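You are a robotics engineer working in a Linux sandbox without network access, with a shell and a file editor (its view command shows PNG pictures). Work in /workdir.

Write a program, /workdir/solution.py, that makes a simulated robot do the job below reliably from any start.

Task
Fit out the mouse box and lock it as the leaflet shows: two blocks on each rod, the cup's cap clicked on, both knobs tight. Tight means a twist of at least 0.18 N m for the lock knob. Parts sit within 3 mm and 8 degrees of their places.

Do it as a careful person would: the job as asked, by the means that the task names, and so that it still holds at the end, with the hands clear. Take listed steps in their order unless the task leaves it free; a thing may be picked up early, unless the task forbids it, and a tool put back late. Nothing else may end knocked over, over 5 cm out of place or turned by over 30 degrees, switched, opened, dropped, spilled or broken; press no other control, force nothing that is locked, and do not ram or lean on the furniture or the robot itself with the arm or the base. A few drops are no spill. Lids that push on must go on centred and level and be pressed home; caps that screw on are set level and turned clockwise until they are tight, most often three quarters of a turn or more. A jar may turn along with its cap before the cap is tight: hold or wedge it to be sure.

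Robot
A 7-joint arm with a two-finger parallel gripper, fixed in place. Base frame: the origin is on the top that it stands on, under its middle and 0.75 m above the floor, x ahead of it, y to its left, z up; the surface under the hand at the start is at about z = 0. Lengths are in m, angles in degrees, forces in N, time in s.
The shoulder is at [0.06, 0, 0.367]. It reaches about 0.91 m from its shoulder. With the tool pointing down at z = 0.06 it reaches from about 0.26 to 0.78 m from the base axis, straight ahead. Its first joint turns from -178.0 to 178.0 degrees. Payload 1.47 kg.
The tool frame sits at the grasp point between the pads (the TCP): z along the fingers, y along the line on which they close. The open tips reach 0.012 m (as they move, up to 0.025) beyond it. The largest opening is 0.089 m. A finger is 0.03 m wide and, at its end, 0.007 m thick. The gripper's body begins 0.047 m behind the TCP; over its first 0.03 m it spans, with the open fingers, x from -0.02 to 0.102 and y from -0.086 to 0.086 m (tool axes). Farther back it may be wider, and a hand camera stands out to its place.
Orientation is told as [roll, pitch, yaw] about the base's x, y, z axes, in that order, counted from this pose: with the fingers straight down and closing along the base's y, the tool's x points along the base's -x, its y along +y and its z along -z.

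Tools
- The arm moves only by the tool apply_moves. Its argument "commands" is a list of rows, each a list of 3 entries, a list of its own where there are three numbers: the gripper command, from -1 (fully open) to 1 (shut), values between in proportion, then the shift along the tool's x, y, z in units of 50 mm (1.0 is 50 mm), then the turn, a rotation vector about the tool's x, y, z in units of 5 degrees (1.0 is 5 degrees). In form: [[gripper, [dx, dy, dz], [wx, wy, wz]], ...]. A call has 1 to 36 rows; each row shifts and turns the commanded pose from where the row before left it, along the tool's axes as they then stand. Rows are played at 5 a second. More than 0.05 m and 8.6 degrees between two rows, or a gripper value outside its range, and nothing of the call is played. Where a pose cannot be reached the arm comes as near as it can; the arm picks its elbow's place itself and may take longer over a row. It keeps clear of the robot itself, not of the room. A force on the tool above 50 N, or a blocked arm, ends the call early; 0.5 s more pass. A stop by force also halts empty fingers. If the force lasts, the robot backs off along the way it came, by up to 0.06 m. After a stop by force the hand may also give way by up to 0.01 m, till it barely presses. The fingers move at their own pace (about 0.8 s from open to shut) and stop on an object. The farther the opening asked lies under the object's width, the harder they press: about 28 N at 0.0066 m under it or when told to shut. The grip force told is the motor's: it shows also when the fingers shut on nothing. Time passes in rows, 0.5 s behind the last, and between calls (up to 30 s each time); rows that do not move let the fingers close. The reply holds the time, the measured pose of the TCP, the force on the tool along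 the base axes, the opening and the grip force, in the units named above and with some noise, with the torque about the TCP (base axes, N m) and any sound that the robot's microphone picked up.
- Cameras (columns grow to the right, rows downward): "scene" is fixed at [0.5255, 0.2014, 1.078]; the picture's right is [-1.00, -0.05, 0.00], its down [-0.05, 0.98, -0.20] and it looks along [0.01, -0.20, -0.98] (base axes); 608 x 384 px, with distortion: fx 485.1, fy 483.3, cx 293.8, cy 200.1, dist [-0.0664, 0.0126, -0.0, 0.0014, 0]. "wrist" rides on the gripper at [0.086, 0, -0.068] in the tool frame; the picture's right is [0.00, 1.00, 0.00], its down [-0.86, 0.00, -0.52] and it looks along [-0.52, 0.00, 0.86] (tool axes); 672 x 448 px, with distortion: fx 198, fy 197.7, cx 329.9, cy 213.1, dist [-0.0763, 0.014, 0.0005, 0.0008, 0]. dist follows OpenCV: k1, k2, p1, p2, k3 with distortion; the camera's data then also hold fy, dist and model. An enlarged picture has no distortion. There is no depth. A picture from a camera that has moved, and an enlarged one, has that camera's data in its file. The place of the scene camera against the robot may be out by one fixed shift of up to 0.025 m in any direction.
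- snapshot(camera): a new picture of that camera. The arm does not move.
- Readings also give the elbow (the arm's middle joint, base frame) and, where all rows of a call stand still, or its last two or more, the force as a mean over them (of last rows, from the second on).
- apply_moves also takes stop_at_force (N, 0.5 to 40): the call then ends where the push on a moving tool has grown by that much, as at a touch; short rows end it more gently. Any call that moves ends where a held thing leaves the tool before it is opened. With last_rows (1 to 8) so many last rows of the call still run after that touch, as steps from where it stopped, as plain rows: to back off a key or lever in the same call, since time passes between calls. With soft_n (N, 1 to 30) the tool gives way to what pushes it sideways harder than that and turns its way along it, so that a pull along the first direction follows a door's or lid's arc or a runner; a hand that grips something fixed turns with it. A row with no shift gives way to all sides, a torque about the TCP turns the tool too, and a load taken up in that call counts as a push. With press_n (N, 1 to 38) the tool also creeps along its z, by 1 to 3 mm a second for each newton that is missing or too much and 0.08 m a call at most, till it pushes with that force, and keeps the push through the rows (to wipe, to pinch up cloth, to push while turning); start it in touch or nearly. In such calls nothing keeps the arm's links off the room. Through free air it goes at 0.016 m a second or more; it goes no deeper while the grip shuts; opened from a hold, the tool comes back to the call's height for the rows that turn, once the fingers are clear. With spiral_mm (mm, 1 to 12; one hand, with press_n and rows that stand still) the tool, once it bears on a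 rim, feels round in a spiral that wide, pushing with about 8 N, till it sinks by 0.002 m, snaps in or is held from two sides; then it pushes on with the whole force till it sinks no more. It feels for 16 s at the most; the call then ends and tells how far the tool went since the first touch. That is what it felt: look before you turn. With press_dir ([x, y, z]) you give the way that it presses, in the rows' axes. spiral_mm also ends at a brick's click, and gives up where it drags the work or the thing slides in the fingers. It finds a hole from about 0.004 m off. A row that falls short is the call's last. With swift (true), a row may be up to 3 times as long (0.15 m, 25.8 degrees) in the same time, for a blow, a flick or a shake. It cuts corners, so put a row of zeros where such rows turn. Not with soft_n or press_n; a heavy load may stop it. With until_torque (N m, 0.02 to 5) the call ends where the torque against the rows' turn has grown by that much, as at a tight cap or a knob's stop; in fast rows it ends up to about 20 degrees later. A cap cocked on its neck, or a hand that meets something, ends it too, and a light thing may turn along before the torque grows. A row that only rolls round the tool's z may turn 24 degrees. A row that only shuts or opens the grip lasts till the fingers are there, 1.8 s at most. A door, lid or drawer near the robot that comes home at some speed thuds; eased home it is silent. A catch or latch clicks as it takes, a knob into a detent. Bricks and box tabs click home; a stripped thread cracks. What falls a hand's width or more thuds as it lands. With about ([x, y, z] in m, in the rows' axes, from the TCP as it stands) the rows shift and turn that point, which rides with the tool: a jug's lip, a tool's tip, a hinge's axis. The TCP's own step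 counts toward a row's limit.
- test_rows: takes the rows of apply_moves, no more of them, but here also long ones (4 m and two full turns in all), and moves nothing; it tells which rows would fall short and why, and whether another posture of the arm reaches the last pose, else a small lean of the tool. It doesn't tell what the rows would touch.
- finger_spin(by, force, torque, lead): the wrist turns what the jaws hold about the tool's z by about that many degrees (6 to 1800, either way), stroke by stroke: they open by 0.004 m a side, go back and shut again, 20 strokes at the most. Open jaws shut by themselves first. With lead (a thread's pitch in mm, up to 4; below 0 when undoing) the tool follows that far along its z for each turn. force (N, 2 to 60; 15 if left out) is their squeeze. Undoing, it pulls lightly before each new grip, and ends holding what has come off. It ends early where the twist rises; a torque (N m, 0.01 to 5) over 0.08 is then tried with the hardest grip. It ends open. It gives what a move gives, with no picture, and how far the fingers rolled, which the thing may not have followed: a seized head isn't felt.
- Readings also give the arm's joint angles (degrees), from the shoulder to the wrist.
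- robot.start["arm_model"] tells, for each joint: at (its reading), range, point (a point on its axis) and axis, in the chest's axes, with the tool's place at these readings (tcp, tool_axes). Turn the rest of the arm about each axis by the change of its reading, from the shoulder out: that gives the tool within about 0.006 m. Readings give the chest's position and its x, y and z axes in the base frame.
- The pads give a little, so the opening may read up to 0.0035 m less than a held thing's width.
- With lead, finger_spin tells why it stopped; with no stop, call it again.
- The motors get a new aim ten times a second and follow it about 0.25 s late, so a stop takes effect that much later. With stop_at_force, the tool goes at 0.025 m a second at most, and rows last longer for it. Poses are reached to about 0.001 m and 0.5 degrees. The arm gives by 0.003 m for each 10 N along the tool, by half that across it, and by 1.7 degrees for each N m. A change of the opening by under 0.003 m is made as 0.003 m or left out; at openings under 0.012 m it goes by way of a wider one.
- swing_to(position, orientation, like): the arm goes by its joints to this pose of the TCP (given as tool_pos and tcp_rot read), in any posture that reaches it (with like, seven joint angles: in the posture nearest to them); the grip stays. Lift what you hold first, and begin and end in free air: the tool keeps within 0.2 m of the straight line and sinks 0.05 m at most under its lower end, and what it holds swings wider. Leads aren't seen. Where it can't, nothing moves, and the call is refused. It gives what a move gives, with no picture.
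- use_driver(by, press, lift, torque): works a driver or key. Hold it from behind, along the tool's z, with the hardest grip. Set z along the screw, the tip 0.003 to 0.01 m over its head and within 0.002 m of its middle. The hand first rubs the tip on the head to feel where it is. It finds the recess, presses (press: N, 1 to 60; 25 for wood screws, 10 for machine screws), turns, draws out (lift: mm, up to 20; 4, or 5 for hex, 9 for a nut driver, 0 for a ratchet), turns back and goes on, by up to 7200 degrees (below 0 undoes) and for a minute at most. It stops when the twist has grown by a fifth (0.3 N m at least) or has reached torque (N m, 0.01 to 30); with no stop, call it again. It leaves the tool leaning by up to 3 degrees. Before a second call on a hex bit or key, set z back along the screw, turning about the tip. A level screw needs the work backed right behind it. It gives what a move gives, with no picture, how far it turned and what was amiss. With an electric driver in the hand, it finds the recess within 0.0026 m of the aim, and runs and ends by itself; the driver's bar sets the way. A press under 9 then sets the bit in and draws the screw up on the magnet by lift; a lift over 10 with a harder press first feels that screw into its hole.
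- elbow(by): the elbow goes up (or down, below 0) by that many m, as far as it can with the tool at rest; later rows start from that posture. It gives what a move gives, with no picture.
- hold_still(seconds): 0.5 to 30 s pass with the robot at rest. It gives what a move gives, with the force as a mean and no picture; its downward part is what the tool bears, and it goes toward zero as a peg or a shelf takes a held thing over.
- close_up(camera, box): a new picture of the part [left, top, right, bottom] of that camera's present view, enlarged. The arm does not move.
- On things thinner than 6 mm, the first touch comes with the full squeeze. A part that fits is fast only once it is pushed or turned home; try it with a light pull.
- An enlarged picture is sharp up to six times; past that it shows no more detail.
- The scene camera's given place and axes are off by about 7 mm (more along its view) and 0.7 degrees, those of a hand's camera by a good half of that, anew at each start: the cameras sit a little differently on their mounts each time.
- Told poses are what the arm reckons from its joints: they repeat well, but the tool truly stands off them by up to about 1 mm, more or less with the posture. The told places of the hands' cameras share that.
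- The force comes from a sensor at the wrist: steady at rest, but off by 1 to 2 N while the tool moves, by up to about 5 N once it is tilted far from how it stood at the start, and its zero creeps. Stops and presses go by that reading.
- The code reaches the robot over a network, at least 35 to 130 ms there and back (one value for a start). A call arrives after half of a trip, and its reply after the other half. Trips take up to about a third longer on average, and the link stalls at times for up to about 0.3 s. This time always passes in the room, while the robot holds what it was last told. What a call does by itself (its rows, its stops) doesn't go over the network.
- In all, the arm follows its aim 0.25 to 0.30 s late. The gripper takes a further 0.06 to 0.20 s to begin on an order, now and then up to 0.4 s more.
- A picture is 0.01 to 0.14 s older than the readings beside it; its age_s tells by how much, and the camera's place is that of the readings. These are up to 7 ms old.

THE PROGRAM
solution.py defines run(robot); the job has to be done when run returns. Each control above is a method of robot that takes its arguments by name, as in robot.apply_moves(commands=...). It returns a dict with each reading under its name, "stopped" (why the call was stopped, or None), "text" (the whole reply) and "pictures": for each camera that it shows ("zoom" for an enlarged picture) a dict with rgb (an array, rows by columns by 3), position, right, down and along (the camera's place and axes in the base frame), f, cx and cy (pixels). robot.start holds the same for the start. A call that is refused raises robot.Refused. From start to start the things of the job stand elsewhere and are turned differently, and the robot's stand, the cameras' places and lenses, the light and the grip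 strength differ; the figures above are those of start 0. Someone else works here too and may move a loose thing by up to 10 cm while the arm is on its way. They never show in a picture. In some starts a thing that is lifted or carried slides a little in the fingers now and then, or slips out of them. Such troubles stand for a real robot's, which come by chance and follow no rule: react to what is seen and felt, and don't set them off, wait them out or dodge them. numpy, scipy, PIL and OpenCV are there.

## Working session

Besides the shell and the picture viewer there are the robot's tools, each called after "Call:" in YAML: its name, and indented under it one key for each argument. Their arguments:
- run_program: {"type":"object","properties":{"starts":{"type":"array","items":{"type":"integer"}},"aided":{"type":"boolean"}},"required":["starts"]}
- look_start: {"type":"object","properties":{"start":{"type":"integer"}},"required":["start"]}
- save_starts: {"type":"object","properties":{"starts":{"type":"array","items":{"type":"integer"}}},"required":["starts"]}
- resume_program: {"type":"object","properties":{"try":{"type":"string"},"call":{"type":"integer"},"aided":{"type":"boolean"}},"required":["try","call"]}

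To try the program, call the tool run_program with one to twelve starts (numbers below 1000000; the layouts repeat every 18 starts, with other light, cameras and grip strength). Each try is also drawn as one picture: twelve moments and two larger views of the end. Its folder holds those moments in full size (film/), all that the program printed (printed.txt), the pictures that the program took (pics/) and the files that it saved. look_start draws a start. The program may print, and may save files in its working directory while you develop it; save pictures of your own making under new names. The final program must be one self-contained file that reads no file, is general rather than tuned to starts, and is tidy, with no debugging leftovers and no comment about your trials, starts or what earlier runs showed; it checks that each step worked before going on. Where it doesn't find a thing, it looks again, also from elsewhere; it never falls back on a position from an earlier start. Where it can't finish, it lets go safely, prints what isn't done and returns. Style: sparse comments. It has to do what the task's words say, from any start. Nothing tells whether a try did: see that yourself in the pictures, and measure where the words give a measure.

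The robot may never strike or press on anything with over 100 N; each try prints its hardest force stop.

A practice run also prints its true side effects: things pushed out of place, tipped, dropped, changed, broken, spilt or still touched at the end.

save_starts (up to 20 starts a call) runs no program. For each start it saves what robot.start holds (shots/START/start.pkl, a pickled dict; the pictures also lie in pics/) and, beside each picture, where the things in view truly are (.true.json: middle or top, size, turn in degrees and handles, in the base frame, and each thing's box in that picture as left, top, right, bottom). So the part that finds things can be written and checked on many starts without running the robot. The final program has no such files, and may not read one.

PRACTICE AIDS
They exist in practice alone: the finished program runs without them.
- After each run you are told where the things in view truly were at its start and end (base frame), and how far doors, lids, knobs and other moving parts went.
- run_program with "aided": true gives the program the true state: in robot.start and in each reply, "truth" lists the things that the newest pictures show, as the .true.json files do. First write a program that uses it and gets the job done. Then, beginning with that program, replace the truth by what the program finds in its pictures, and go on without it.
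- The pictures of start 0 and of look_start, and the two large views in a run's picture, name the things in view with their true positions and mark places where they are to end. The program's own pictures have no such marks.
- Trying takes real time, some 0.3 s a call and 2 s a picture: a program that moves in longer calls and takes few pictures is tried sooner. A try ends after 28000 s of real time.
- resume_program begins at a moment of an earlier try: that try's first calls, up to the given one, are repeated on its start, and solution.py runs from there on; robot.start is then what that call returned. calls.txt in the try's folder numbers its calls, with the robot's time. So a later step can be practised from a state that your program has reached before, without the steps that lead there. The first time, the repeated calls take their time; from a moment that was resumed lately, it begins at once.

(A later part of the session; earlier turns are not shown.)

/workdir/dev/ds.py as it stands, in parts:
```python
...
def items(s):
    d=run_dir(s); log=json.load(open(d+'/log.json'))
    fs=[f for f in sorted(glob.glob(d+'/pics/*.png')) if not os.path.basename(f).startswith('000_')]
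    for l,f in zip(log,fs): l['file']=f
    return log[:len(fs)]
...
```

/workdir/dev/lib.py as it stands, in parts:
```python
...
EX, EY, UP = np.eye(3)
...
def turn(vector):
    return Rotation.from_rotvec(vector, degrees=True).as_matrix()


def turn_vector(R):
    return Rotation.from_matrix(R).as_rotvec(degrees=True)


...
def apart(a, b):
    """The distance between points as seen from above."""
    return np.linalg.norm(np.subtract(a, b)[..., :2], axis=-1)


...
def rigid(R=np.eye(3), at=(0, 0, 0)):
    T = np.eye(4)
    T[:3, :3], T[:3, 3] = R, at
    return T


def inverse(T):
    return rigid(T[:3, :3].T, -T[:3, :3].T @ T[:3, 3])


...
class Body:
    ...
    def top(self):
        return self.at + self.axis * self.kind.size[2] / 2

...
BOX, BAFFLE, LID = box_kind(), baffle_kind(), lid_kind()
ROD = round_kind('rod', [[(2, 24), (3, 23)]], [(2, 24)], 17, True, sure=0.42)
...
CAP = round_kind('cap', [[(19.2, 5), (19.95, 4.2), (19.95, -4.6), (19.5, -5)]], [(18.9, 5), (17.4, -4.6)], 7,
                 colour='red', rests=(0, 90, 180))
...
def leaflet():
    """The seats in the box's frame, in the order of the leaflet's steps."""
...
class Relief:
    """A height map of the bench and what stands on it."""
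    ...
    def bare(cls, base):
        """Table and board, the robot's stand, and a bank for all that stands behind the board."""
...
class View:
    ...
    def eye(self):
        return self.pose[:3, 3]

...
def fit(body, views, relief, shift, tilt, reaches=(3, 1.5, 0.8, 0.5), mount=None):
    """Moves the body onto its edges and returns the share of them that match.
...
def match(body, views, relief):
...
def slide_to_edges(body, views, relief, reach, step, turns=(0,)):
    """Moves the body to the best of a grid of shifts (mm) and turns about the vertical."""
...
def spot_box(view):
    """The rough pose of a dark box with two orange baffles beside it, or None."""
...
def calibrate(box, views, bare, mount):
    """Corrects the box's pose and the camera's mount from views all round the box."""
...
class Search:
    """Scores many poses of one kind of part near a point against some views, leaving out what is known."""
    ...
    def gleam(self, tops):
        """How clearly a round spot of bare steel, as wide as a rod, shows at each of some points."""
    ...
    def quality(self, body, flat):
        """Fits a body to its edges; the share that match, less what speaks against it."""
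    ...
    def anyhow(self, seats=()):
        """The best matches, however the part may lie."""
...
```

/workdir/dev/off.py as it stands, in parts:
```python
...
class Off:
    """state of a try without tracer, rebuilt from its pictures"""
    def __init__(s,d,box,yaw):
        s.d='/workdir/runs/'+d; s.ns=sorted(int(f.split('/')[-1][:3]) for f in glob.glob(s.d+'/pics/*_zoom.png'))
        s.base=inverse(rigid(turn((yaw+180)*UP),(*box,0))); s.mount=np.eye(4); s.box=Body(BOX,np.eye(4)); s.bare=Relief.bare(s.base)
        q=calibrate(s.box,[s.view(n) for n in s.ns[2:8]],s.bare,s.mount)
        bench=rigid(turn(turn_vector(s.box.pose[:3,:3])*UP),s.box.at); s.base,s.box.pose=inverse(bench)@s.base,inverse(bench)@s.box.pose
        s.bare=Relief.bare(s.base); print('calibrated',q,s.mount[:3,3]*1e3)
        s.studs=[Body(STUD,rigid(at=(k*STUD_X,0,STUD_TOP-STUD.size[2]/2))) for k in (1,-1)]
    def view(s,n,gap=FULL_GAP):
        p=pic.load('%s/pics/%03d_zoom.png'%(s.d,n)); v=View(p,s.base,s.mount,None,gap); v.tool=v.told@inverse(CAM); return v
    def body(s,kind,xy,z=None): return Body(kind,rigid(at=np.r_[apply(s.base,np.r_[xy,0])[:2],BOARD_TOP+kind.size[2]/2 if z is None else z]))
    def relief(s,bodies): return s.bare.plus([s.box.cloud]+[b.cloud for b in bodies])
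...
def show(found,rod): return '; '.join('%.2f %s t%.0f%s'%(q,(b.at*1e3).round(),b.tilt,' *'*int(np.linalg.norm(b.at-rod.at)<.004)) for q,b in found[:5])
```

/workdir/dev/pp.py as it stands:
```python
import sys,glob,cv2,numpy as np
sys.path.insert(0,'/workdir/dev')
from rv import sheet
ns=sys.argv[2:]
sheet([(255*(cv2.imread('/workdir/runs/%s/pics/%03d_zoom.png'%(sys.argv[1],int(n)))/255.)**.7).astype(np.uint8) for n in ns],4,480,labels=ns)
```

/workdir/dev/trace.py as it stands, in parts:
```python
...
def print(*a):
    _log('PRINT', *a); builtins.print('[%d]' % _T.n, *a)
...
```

View /workdir/dev/out/a.png

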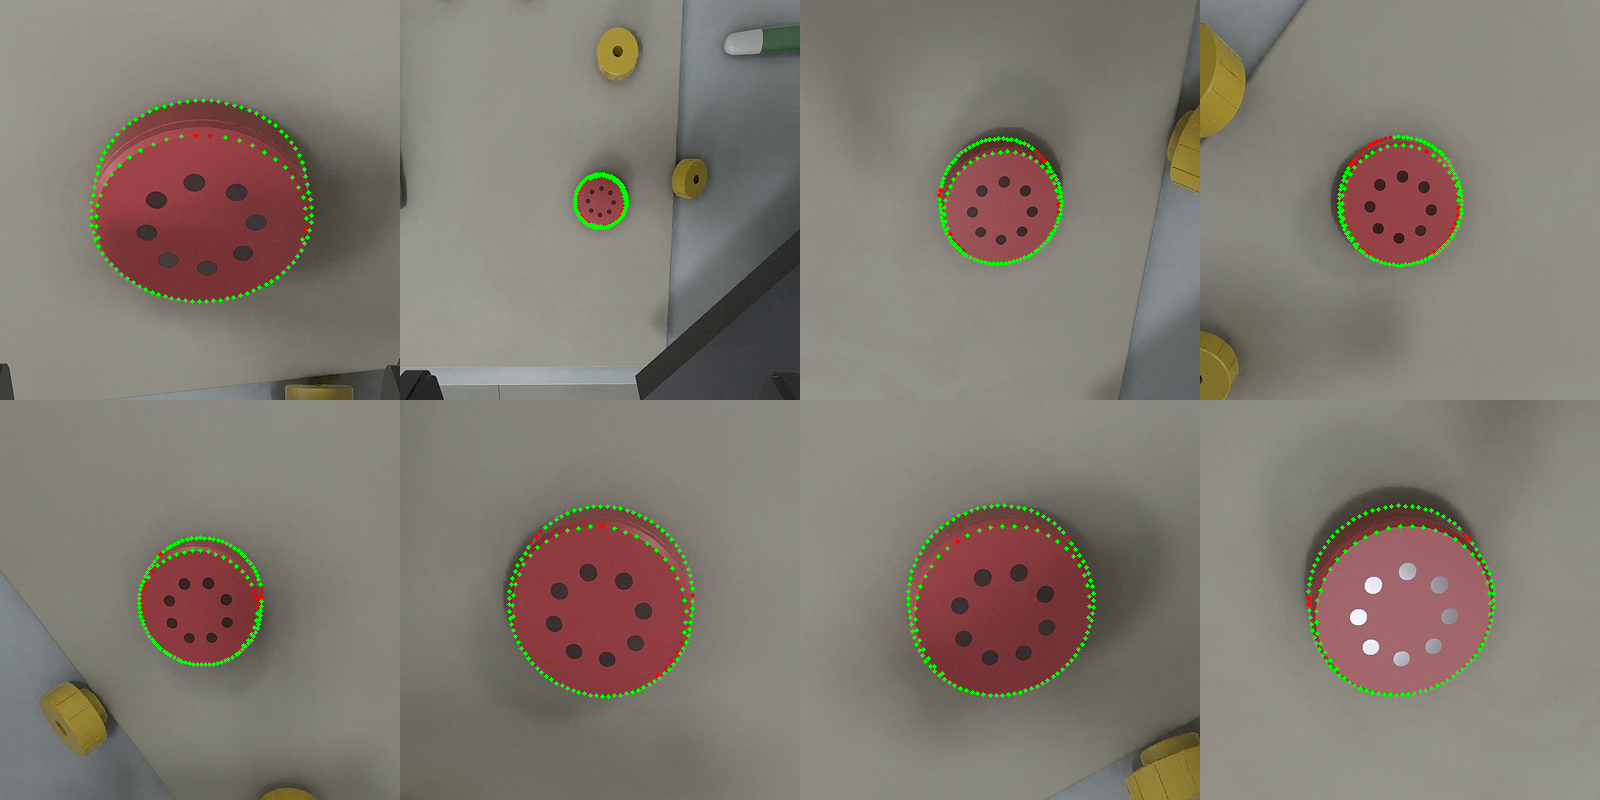

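```bash
cd /workdir; export OMP_NUM_THREADS=1 OPENBLAS_NUM_THREADS=1; python dev/pp.py 042_start106 25 28 31 35 38 41 46 49 53 56 60 64 68 71 75 83; cp dev/out/a.png dev/out/b.png; cat runs/042_start106/calls.txt | sed -n 385,402p | tr '\n' ';'; grep -n "close_up" runs/042_start106/calls.txt | awk '{printf "%s:%s ", $1,$2}' | sed 's/[0-9]*://' | cut -c1-1800; ls runs/042_start106/pics | head -30
```

```text
385 530.9 s test_rows;386 533.8 s apply_moves;387 533.8 s close_up;388 534.9 s test_rows;389 537.0 s apply_moves;390 537.0 s close_up;391 538.6 s test_rows;392 540.7 s apply_moves;393 540.7 s close_up;394 541.0 s test_rows;395 543.0 s apply_moves;396 543.1 s close_up;397 543.4 s test_rows;398 550.1 s apply_moves;399 550.2 s close_up;400 550.5 s test_rows;401 552.9 s apply_moves;402 553.0 s close_up;2:1.1 4:4:6.7 6:6:9.9 8:8:13.0 10:10:14.8 12:12:18.1 15:15:22.9 17:17:24.6 20:20:30.3 23:23:31.9 26:26:33.7 29:29:35.3 32:32:37.3 35:35:39.1 39:39:43.9 42:42:45.7 45:45:50.9 48:48:52.6 51:51:57.9 54:54:63.6 57:57:69.1 60:60:70.4 63:63:75.4 70:70:83.0 73:73:87.6 85:85:106.7 88:88:110.7 93:93:116.9 96:96:121.8 108:108:143.6 111:111:146.8 118:118:154.3 121:121:160.1 131:131:172.9 134:134:176.0 141:141:183.9 144:144:189.1 153:153:200.9 156:156:204.2 164:164:212.9 167:167:218.7 175:175:230.5 178:178:234.1 185:185:241.3 188:188:246.5 196:196:258.2 199:199:262.3 206:206:269.5 209:209:275.7 217:217:287.2 220:220:291.4 227:227:299.5 230:230:304.9 238:238:315.6 241:241:318.8 248:248:326.1 251:251:332.0 258:258:341.0 261:261:346.2 270:270:357.2 273:273:360.0 276:276:367.7 279:279:370.8 282:282:377.0 285:285:382.3 288:288:386.1 291:291:392.2 294:294:400.0 297:297:403.1 300:300:409.5 303:303:414.8 306:306:418.6 309:309:425.4 312:312:428.7 315:315:433.0 318:318:434.9 321:321:437.7 324:324:439.7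 327:327:442.3 330:330:446.8 333:333:450.0 336:336:452.2 339:339:455.6 342:342:457.1 345:345:462.3 348:348:464.9 351:351:467.9 354:354:470.4 357:357:475.8 360:360:484.3 363:363:492.0 366:366:495.0 369:369:501.4 372:372:506.7 375:375:510.5 378:378:516.4 381:381:524.3 384:384:527.3 387:387:533.8 390:390:537.0 393:393:540.7 396:396:543.1 399:399:550.2 402:402:553.0 405:405:555.6 408:408:560.1 411:411:566.0 414:414:569.6 417:417:573.1 420:420:574.5 424:424:585.0 427:427:587.1 430:430:592.1 433:433:594.0 
000_scene.json
000_scene.png
000_wrist.json
000_wrist.png
002_zoom.json
002_zoom.png
005_zoom.json
005_zoom.png
007_zoom.json
007_zoom.png
010_zoom.json
010_zoom.png
012_zoom.json
012_zoom.png
015_zoom.json
015_zoom.png
018_zoom.json
018_zoom.png
021_zoom.json
021_zoom.png
025_zoom.json
025_zoom.png
028_zoom.json
028_zoom.png
031_zoom.json
031_zoom.png
035_zoom.json
035_zoom.png
038_zoom.json
038_zoom.png
```

View /workdir/dev/out/b.png

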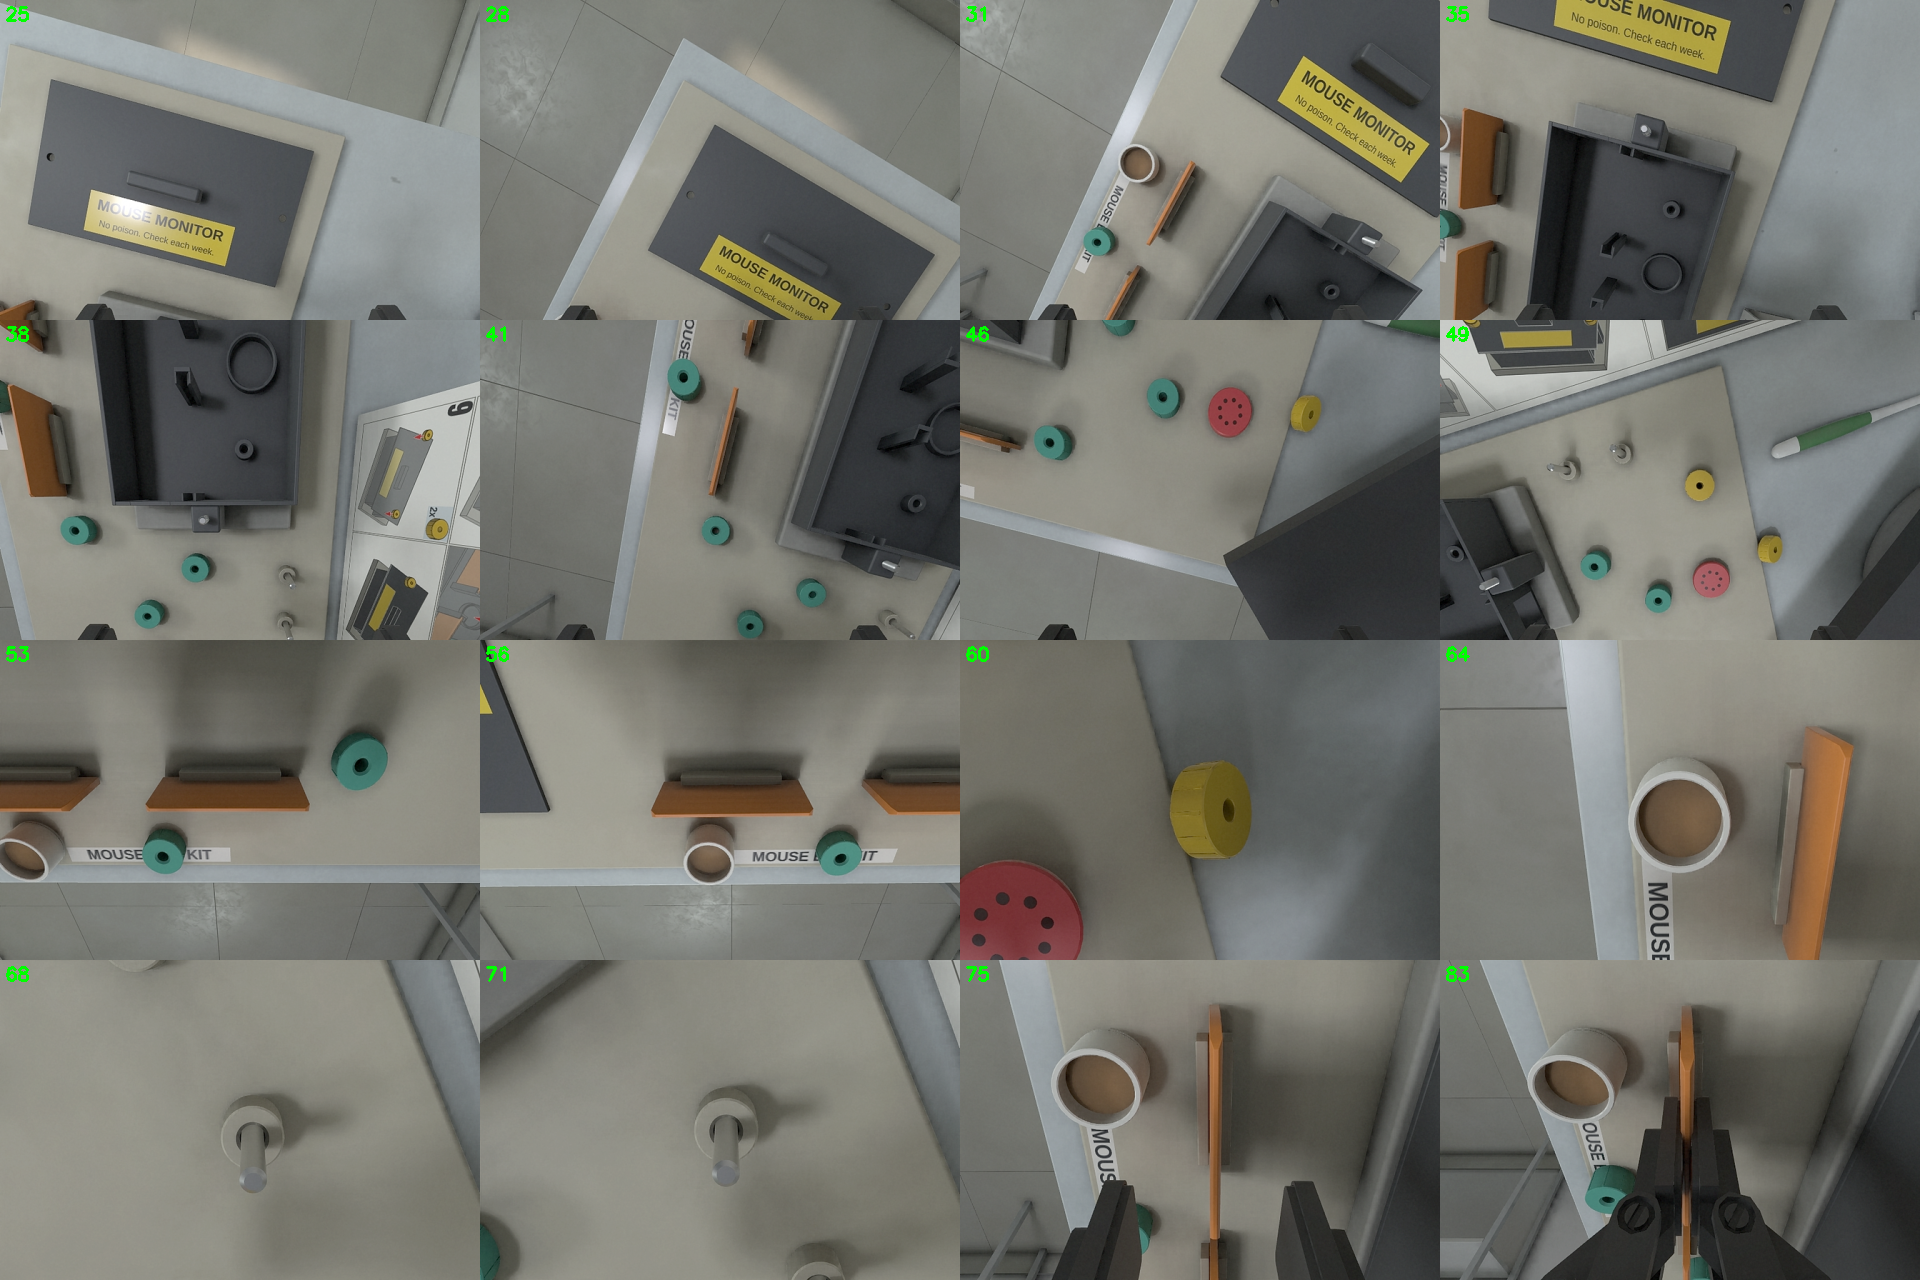

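```bash
cd /workdir; export OMP_NUM_THREADS=1 OPENBLAS_NUM_THREADS=1; python - <<'E'
import re
s=open('/workdir/dev/off.py').read()
s=s.replace("def __init__(s,d,box,yaw):","def __init__(s,d,box=None,yaw=None):")
s=s.replace("        s.base=inverse(rigid(turn((yaw+180)*UP),(*box,0))); s.mount=np.eye(4);","        s.base,s.mount=np.eye(4),np.eye(4)\n        s.base=inverse(spot_box(s.view(s.ns[1])) if box is None else rigid(turn((yaw+180)*UP),(*box,0))); print('rough',inverse(s.base)[:3,3]*1e3,turn_vector(s.base[:3,:3]));")
s=s.replace("print('calibrated',q,s.mount[:3,3]*1e3)","print('calibrated',q,s.mount[:3,3]*1e3,turn_vector(s.mount[:3,:3]),'box',inverse(s.base)[:3,3]*1e3,turn_vector(s.base[:3,:3]))")
open('/workdir/dev/off.py','w').write(s)
E
cat > /tmp/v.py <<'E'
import sys; sys.path.insert(0,'/workdir/dev')
from off import *
o=Off('042_start106',(.495,.304),-135)
o=Off('042_start106')
cap=o.body(CAP,(.24,.148)); print(cap.at*1e3)
known=o.studs; rel=o.relief(known)
for ns in [(308,),(308,311,314,317),(308,321,324,327)]:
    S=Search(CAP,[o.view(n) for n in ns],rel,known,cap.at,.045); print(ns,show(S.anyhow(),cap))
E
python /tmp/v.py; ls runs/042_start106 runs/042_start106/film | head -30
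```

```text
rough [495. 304.   0.] [  0.   0. -45.]
calibrated 0.83640081799591 [ 0.36  1.51 12.47] [-0.18  0.03 -0.23] box [495.58 304.88   0.39] [  0.     0.   -44.98]
rough [509.99 325.56   0.  ] [  0.   0. -48.]
calibrated 0.5944976076555024 [ 1.48 -0.79 16.28] [-0.2  -0.14  0.73] box [496.94 306.3   -3.93] [  0.     0.   -44.12]
[-294.66   65.22   10.  ]
(308,) 0.81 [-295.   64.   10.] t0 *; 0.77 [-295.   64.   10.] t0 *; 0.77 [-295.   63.   11.] t6 *; 0.76 [-295.   64.   10.] t0 *; 0.55 [-295.   64.   10.] t180 *
(308, 311, 314, 317) 0.43 [-294.   64.   10.] t0 *; 0.39 [-295.   64.   10.] t0 *; 0.36 [-295.   64.   10.] t0 *; 0.22 [-295.   63.   10.] t180 *; 0.22 [-295.   63.   10.] t180 *
(308, 321, 324, 327) 0.58 [-296.   64.   10.] t0 *; 0.54 [-296.   64.   10.] t0 *; 0.54 [-296.   64.   10.] t0 *; 0.29 [-296.   64.   10.] t180 *; 0.29 [-296.   64.   10.] t180 *
runs/042_start106:
calls.txt
film
film.png
pics
printed.txt
solution.py

runs/042_start106/film:
00_0s.png
01_25s.png
02_49s.png
03_88s.png
04_112s.png
05_144s.png
06_179s.png
07_226s.png
08_283s.png
09_400s.png
10_499s.png
11_596s.png
```

```bash
cd /workdir; export OMP_NUM_THREADS=1 OPENBLAS_NUM_THREADS=1; cat > dev/t_cal2.py <<'E'
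import sys; sys.path.insert(0,'/workdir/dev')
from off import *
from multiprocessing import Pool
TRUE=np.array([(.495,.304,-45),(.565,-.135,0),(.46,.269,-45)])
def one(d):
    o=Off.__new__(Off); o.d=d; ns=sorted(int(f.split('/')[-1].split('_')[0]) for f in glob.glob(d+'/pics/*_zoom.png'))
    o.base,o.mount=np.eye(4),np.eye(4); rough=spot_box(o.view(ns[1]))
    if rough is None: return d[-16:]+' no rough'
    o.base=inverse(rough); box=Body(BOX,np.eye(4)); bare=Relief.bare(o.base); views=[o.view(n) for n in ns[2:8]]
    t=min(TRUE,key=lambda t:apart(t[:2],rough[:2,3])); s='%16s rough %s %+.0f'%(d.split('/')[-1],((rough[:2,3]-t[:2])*1e3).round().astype(int),turn_vector(rough[:3,:3])[2]-t[2])
    for i in range(2):
        q=calibrate(box,views,bare,o.mount); p=rough@box.pose
        s+=' | %.2f %s %+.1f m %.1f'%(q,((p[:3,3]-np.r_[t[:2],0])*1e3).round(1),turn_vector(p[:3,:3])[2]-t[2],o.mount[2,3]*1e3)
    return s
if __name__=='__main__':
    cv2.setNumThreads(1); ds=sorted(x for p in sys.argv[1:] for x in glob.glob('/workdir/runs/%s*'%p))
    with Pool(2) as P:
        for x in P.imap(one,ds): print(x,flush=True)
E
time timeout 570 python dev/t_cal2.py 042_ 041_ 039_ 038_ 035_ 034_ > dev/out/cal.txt; cat dev/out/cal.txt | cut -c1-150
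```

```text
     034_start58 rough [-1  2] +90 | 0.84 [-0.8  1.2 -0.1] +90.1 m 6.9 | 0.85 [-0.8  1.2  0. ] +90.1 m 6.8
     034_start59 rough [7 2] +90 | 0.80 [-2.6 -0.3 -0.3] +90.4 m 9.6 | 0.80 [-2.6 -0.3 -0.4] +90.4 m 9.7
     034_start60 rough [-3  1] +0 | 0.83 [-1.3  0.1  0.7] -0.2 m 2.5 | 0.83 [-1.3  0.2  0.7] -0.2 m 2.5
     034_start61 rough [-3 -7] +0 | 0.73 [ 0.3 -1.8  0.4] -0.2 m -5.5 | 0.79 [ 0.4 -1.8  0.2] -0.2 m -5.5
     034_start62 rough [-1  2] +90 | 0.83 [-1.1 -1.8  0.5] +90.0 m -7.5 | 0.83 [-1.1 -1.8  0.5] +90.0 m -7.5
     034_start63 rough [-1  2] +90 | 0.77 [-1.5 -0.3 -1.5] +90.1 m 1.5 | 0.77 [-1.5 -0.3 -1.5] +90.1 m 1.5
     034_start64 rough [ 7 10] +90 | 0.84 [-0.1 -0.2  0.4] +90.3 m 7.4 | 0.83 [-0.1 -0.1  0.4] +90.3 m 7.4
     034_start65 rough [7 2] +90 | 0.82 [ 1.1 -1.7  0.8] +90.2 m -2.4 | 0.82 [ 1.1 -1.7  0.8] +90.2 m -2.3
     034_start66 rough [ 2 -3] +90 | 0.82 [-1.  -0.4 -0. ] +89.9 m 3.1 | 0.82 [-1.1 -0.4 -0. ] +89.9 m 3.1
     034_start67 rough [10 -3] +90 | 0.83 [ 0.8 -0.9  0.8] +89.8 m -4.9 | 0.83 [ 0.7 -0.9  0.8] +89.8 m -4.9
     034_start68 rough [-3  1] +0 | 0.86 [0.4 0.  0. ] +0.2 m -0.3 | 0.86 [0.4 0.1 0. ] +0.2 m -0.3
     034_start69 rough [-1  2] +90 | 0.76 [-0.8  0.   0.1] +89.4 m -1.8 | 0.75 [-0.7 -0.   0.1] +89.4 m -1.8
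     035_start70 rough [-1 -6] +90 | 0.78 [-0.2  0.7  0.1] +90.1 m -1.9 | 0.78 [-0.2  0.7  0.1] +90.1 m -1.9
     035_start71 rough [5 1] +0 | 0.79 [-0.   0.   0.6] +0.5 m 0.9 | 0.80 [-0.   0.   0.7] +0.5 m 0.9
     035_start72 rough [-3 -7] +0 | 0.75 [-1.3  0.   0.5] +0.0 m -2.0 | 0.78 [-1.3  0.   0.3] -0.0 m -1.8
     035_start73 rough [-1  2] +90 | 0.78 [0.7 0.3 0.2] +89.9 m -3.2 | 0.78 [0.7 0.3 0.3] +89.9 m -3.2
     035_start74 rough [  2 -11] +90 | 0.83 [ 0.9 -0.3  0.2] +90.0 m -7.3 | 0.83 [ 0.9 -0.3  0.2] +90.0 m -7.2
     035_start75 rough [-1  2] +90 | 0.72 [ 0.5  0.4 -0.4] +89.5 m -2.6 | 0.73 [ 0.5  0.5 -0.4] +89.5 m -2.6
     035_start76 rough [-1  2] +90 | 0.80 [-0.5  0.1  0.3] +89.9 m 2.0 | 0.81 [-0.6  0.1  0.3] +89.9 m 2.0
     035_start77 rough [10 -6] +93 | 0.81 [-0.6  0.6  1. ] +90.1 m -8.8 | 0.81 [-0.7  0.7  1.1] +90.1 m -8.9
     035_start78 rough [-7 -7] +0 | 0.81 [ 1.5 -0.   0.1] +0.0 m -5.1 | 0.82 [1.5 0.  0.1] +0.0 m -5.2
     035_start79 rough [ 1 -7] +0 | 0.74 [ 1.  -0.8  0.4] -0.0 m 0.3 | 0.77 [ 1.  -0.7  0.3] -0.1 m 0.4
     035_start80 rough [-1 -6] +90 | 0.82 [ 1.4 -0.4  0.4] +90.3 m -5.9 | 0.82 [ 1.4 -0.4  0.4] +90.3 m -5.8
     035_start81 rough [-1  2] +90 | 0.80 [-1.1  0.9  0.3] +89.8 m 2.5 | 0.80 [-1.1  0.9  0.3] +89.8 m 2.5
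     038_start82 rough [-1  2] +90 | 0.66 [0.5 1.3 0.1] +90.1 m -10.7 | 0.78 [0.4 1.3 0.1] +90.1 m -10.5
     038_start83 rough [-1  2] +90 | 0.85 [0.4 0.1 0.4] +90.1 m -5.1 | 0.85 [0.4 0.1 0.4] +90.1 m -5.1
     038_start84 rough [ 2 -3] +90 | 0.76 [ 0.6 -0.9  0. ] +90.0 m 0.3 | 0.76 [ 0.6 -0.9  0. ] +90.0 m 0.3
     038_start85 rough [ 2 -3] +90 | 0.78 [-1.  -0.6 -0.3] +89.9 m 2.0 | 0.77 [-1.  -0.6 -0.4] +89.9 m 2.0
     038_start86 rough [ 1 -7] +0 | 0.81 [-0.4  0.6  0.6] -0.1 m -3.2 | 0.82 [-0.3  0.6  0.6] -0.1 m -3.2
     038_start87 rough [10  2] +93 | 0.81 [-0.4 -0.5  0.5] +90.1 m -0.2 | 0.82 [-0.5 -0.5  0.6] +90.1 m -0.2
     038_start88 rough [-1  2] +90 | 0.78 [-1.8  0.2  0.4] +90.1 m 5.6 | 0.77 [-1.9  0.2  0.4] +90.1 m 5.6
     038_start89 rough [1 9] +0 | 0.69 [-1.2 -0.   0.8] -0.2 m 5.0 | 0.83 [-1.2  0.1  1. ] -0.1 m 4.9
     038_start90 rough [5 1] +0 | 0.75 [-0.8  0.7  0. ] -0.0 m 7.1 | 0.75 [-0.8  0.7 -0.1] +0.0 m 7.3
     038_start91 rough [-1 -6] +90 | 0.76 [ 0.1  0.3 -0.1] +89.5 m -2.4 | 0.77 [ 0.   0.4 -0.2] +89.5 m -2.4
     038_start92 rough [ 2 -3] +90 | 0.71 [ 0.2 -1.3 -0.8] +89.6 m 0.2 | 0.71 [ 0.2 -1.3 -0.8] +89.6 m 0.2
     038_start93 rough [10  2] +93 | 0.76 [-0.4 -0.5  0.4] +89.7 m -5.4 | 0.76 [-0.5 -0.4  0.4] +89.7 m -5.4
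 039_start180004 rough [-1 -6] +90 | 0.84 [-0.9 -0.2  0. ] +90.0 m 0.5 | 0.84 [-1.  -0.2  0. ] +90.0 m 0.6
   039_start1804 rough [ 7 10] +90 | 0.86 [-0.2  1.2  0.5] +89.8 m 9.5 | 0.85 [-0.2  1.2  0.5] +89.8 m 9.5
 039_start360005 rough [-1  2] +90 | 0.82 [ 1.1  0.2 -0.1] +89.7 m -1.8 | 0.85 [ 1.1  0.2 -0.1] +89.8 m -1.8
   039_start3605 rough [-1  2] +90 | 0.77 [ 0.7  1.8 -0.1] +90.0 m 0.2 | 0.77 [ 0.7  1.8 -0.1] +90.0 m 0.3
 039_start540006 rough [-7 -7] +0 | 0.71 [-1.4  0.4 -0.1] +0.4 m -6.8 | 0.72 [-1.4  0.4 -0.1] +0.4 m -6.8
   039_start5406 rough [1 1] +0 | 0.83 [-0.2 -1.3  0. ] -0.3 m 1.7 | 0.83 [-0.2 -1.3  0. ] -0.3 m 1.7
 039_start720007 rough [1 1] +0 | 0.83 [-0.2 -1.   1.1] -0.1 m 0.1 | 0.83 [-0.1 -1.   1.1] -0.1 m 0.1
   039_start7207 rough [1 1] +0 | 0.79 [ 0.6 -0.4  0.8] -0.0 m -3.3 | 0.79 [ 0.6 -0.4  0.8] -0.0 m -3.3
 039_start900008 rough [ 7 -6] +90 | 0.81 [ 0.4 -0.   1.1] +89.7 m -5.0 | 0.81 [ 0.4 -0.   1.2] +89.7 m -5.0
  039_start90009 rough [-1  2] +90 | 0.82 [-0.4 -0.4  0.5] +89.8 m -2.9 | 0.82 [-0.5 -0.4  0.5] +89.8 m -3.0
   039_start9008 rough [-1  2] +90 | 0.81 [0.3 1.1 0.8] +90.0 m 5.4 | 0.80 [0.3 1.2 0.8] +90.0 m 5.4
    039_start909 rough [-1 -6] +90 | 0.83 [-0.9  1.3  0.9] +90.1 m -4.6 | 0.84 [-0.9  1.3  0.8] +90.1 m -4.6
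     041_start94 rough [-1 -6] +90 | 0.81 [ 0.6 -0.2  0.7] +90.1 m -6.4 | 0.81 [ 0.6 -0.2  0.7] +90.0 m -6.3
     041_start95 rough [-1 -6] +90 | 0.81 [-1.3 -0.7  0.3] +89.9 m 1.6 | 0.80 [-1.3 -0.7  0.3] +89.9 m 1.6
     041_start96 rough [-3 -7] +0 | 0.80 [-0.  -1.3  0.4] +0.2 m -6.4 | 0.80 [ 0.  -1.3  0.4] +0.2 m -6.4
     041_start97 rough [ 1 -7] +0 | 0.80 [ 0.5 -1.9  0. ] -0.1 m 2.0 | 0.80 [ 0.5 -1.9  0.1] -0.1 m 2.0
     041_start98 rough [-1  2] +90 | 0.75 [ 0.9 -1.1  0.4] +90.0 m 3.7 | 0.75 [ 0.9 -1.1  0.4] +90.0 m 3.7
     041_start99 rough [-1 -6] +90 | 0.81 [-0.8  0.1  0.4] +90.0 m -19.1 | 0.82 [-0.8  0.1  0.4] +90.0 m -19.1
    042_start100 rough [7 2] +90 | 0.82 [0.1 1.4 0.8] +90.3 m 4.6 | 0.82 [0.1 1.4 0.8] +90.3 m 4.6
    042_start101 rough [-1 10] +90 | 0.82 [-1.4  2.   0.6] +89.6 m 7.2 | 0.81 [-1.5  2.   0.8] +89.6 m 7.2
    042_start102 rough [-6 -3] +90 | 0.80 [-1.1 -0.2  0.4] +89.6 m -6.0 | 0.81 [-1.1 -0.2  0.4] +89.6 m -6.0
    042_start103 rough [2 5] +90 | 0.82 [-0.7 -0.9  0.6] +90.4 m -2.5 | 0.83 [-0.7 -0.8  0.5] +90.4 m -2.5
    042_start104 rough [1 1] +0 | 0.79 [-0.7 -0.1 -0. ] +0.3 m 1.2 | 0.77 [-0.7 -0.1  0. ] +0.4 m 1.1
    042_start105 rough [-1 -6] +90 | 0.74 [0.7 0.6 0.1] +90.1 m -6.3 | 0.74 [0.7 0.6 0.1] +90.1 m -6.3
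    042_start106 rough [15 22] +93 | 0.59 [ 1.9  2.3 -3.9] +89.1 m 16.3 | 0.83 [0.6 0.9 0.4] +90.0 m 12.4
    042_start107 rough [5 1] +0 | 0.84 [-0.4 -0.4 -0.1] +0.1 m 4.1 | 0.83 [-0.4 -0.4 -0. ] +0.1 m 4.0
    042_start108 rough [1 1] +0 | 0.83 [-0.   1.1  0.5] +0.3 m 0.1 | 0.83 [-0.   1.1  0.5] +0.3 m 0.1
    042_start109 rough [-1  2] +90 | 0.80 [-0.4 -0.2 -0.8] +90.5 m 9.8 | 0.80 [-0.5 -0.2 -0.8] +90.5 m 9.8
    042_start110 rough [-6 -3] +90 | 0.78 [-1.   0.7  0.2] +90.2 m -4.8 | 0.80 [-1.   0.8  0.3] +90.2 m -4.8
    042_start111 rough [-1 -6] +90 | 0.84 [0.4 0.6 0.9] +90.0 m 4.1 | 0.84 [0.3 0.7 0.9] +90.0 m 4.1
real	3m11.181s
user	5m36.283s
sys	0m28.593s
```

```bash
cd /workdir; export OMP_NUM_THREADS=1 OPENBLAS_NUM_THREADS=1; ls runs/042_start107/pics | grep zoom.png | sed 's/_zoom.png//' | sort -n | tr '\n' ' ' | cut -c1-420; python dev/pp.py 042_start107 $(ls runs/042_start107/pics | grep zoom.png | sed 's/_zoom.png//' | sort -n | sed -n 30,53p)
```

```text
002 005 007 010 012 015 018 021 025 028 031 034 038 041 046 049 053 056 060 064 067 071 074 083 087 099 102 111 114 127 130 138 141 153 156 164 170 173 177 180 184 187 191 200 206 215 220 224 227 236 239 248 251 258 262 270 274 277 280 283 286 290 297 300 308 312 315 318 321 324 327 336 339 349 352 355 358 367 370 378 382 385 388 391 394 397 406 409 419 422 425 428 436 440 448 451 454 457 460 464 467 475 479 487 490 
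```

View /workdir/dev/out/a.png

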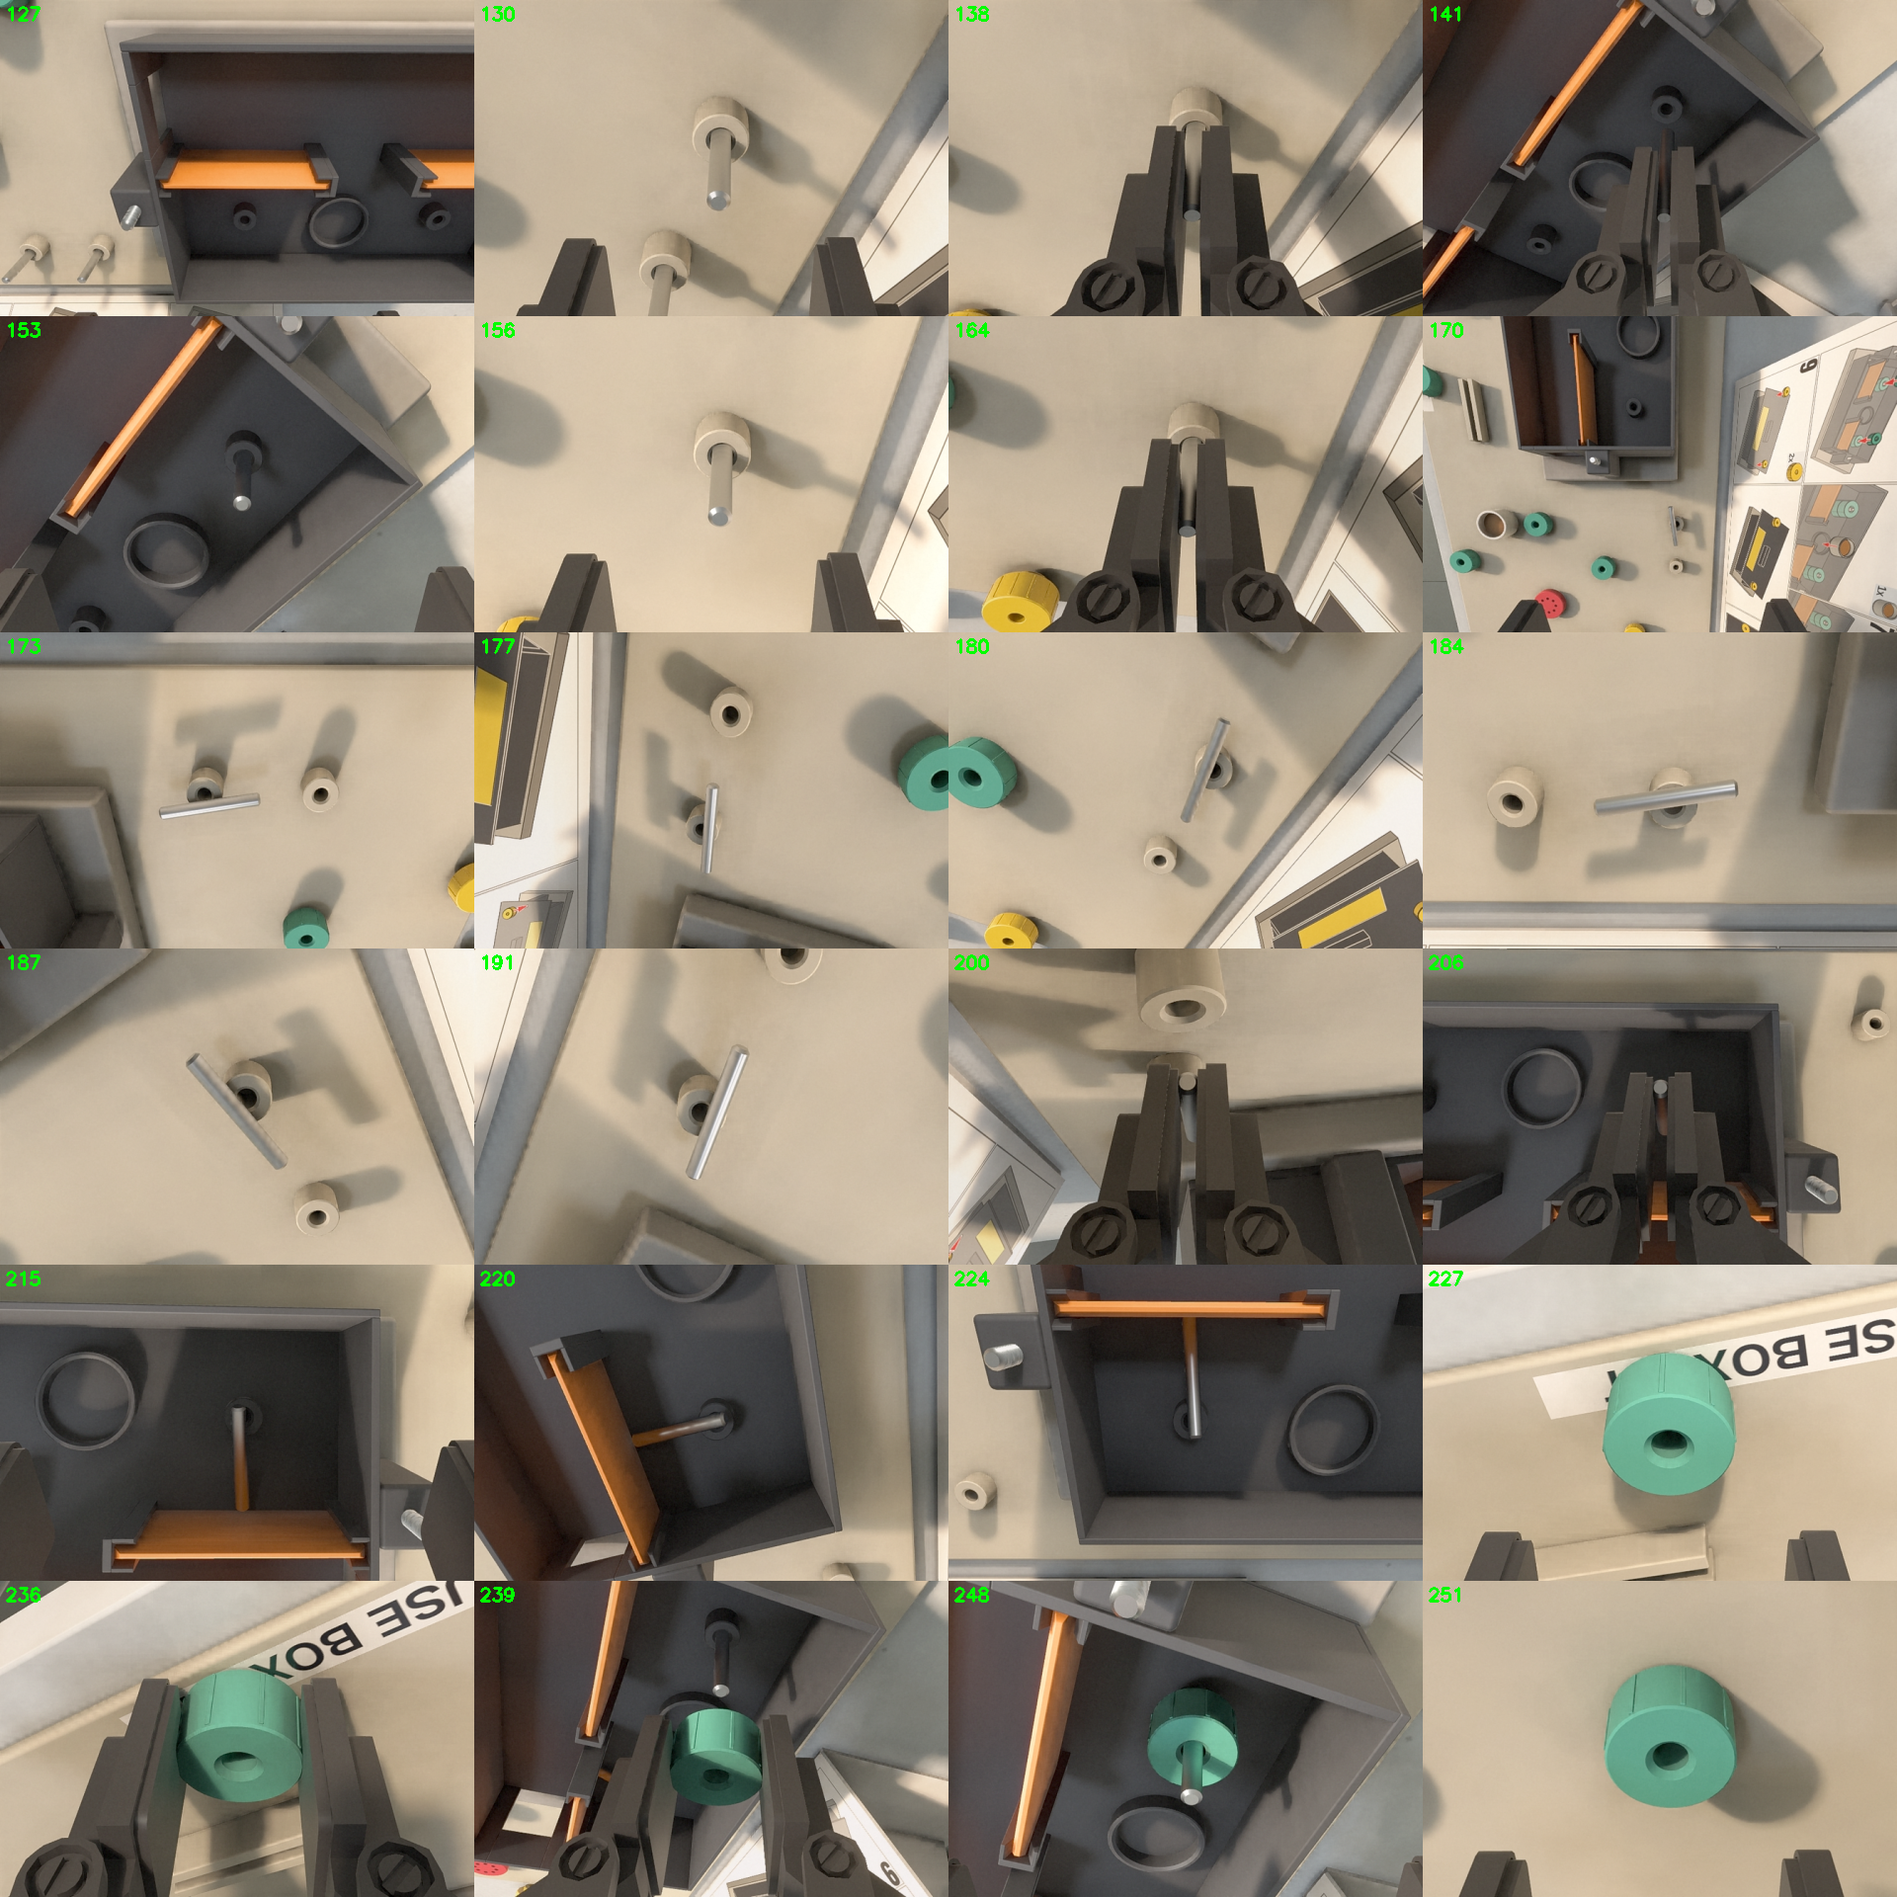

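```bash
cd /workdir; export OMP_NUM_THREADS=1 OPENBLAS_NUM_THREADS=1; python - <<'E'
import glob,re,collections
D=collections.defaultdict(list)
for f in sorted(glob.glob('runs/03[345]_*/log.txt')+glob.glob('runs/041_*/log.txt')):
    cur=None
    for l in open(f):
        m=re.match(r'\s*\d+\s+\d+(\s+)(\S+) (.*)',l)
        if not m: continue
        if m.group(2)=='confirm': cur=[]; D[m.group(3).split()[0]].append(cur); ind=len(m.group(1)); continue
        if cur is not None and len(m.group(1))<=ind: cur=None
        if cur is not None and m.group(2)=='refit': cur.append(float(m.group(3).split()[1]))
for k,v in D.items():
    f=sorted(x[0] for x in v if x); print(k,len(v),'first: min',f[:8],'med',f[len(f)//2],'| more:',[x for x in v if len(x)>1])
E
cat > /tmp/v.py <<'E'
import sys; sys.path.insert(0,'/workdir/dev')
from off import *
o=Off('042_start107')
seats=leaflet(); known=o.studs+[Body(s.kind,s.pose) for s in seats[:3]]; rel=o.relief(known[:-1])
for n,s in ((153,2),(215,3),(220,3),(224,3)):
    v=o.view(n); b=Body(ROD,seats[s].pose); slide_to_edges(b,[v],rel,(2,2,0),1.2,(0,)); q=fit(b,[v],rel,(3,3,.5),(1,1,2))
    S=Search(ROD,[v],rel,known[:-1],b.at,.01); print(n,'%.2f'%q,b.at*1e3,b.tilt,'gleam',S.gleam(b.top[None]),'quality %.2f'%S.quality(Body(ROD,b.pose),False))
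E
python /tmp/v.py
```

```text
baffle 51 first: min [0.59, 0.64, 0.86, 0.87, 0.87, 0.88, 0.88, 0.88] med 0.92 | more: [[0.64, 0.69]]
rod 59 first: min [0.45, 0.49, 0.5, 0.51, 0.53, 0.53, 0.54, 0.54] med 0.63 | more: []
block 97 first: min [0.49, 0.61, 0.64, 0.64, 0.65, 0.65, 0.65, 0.65] med 0.77 | more: [[0.49, 0.74]]
cup 24 first: min [0.9, 0.92, 0.94, 0.94, 0.95, 0.95, 0.96, 0.96] med 0.97 | more: []
cap 49 first: min [0.52, 0.82, 0.82, 0.85, 0.87, 0.88, 0.89, 0.9] med 0.94 | more: [[0.98, 0.93, 0.97]]
lid 24 first: min [0.88, 0.88, 0.89, 0.91, 0.91, 0.91, 0.92, 0.92] med 0.92 | more: []
knob 49 first: min [0.19, 0.61, 0.65, 0.68, 0.69, 0.7, 0.71, 0.71] med 0.95 | more: [[0.61, 0.55], [0.19, 0.15, 0.12]]
rough [ 570. -134.    0.] [0. 0. 0.]
calibrated 0.8381759483454398 [4.74 4.18 4.07] [0.06 0.27 0.05] box [ 564.57 -135.4    -0.08] [ 0.    0.   -0.11]
153 0.76 [ 65.04 -30.45  54.99] 0.18443417930309788 gleam [1.] quality 0.87
215 0.35 [-64.58 -31.26  55.02] 0.307355763147966 gleam [1.] quality 0.17
220 0.13 [-64.88 -30.36  55.  ] 0.09772642536335246 gleam [0.] quality -0.03
224 0.42 [-64.5  -26.58  55.02] 0.6005413574282179 gleam [0.] quality 0.17
```

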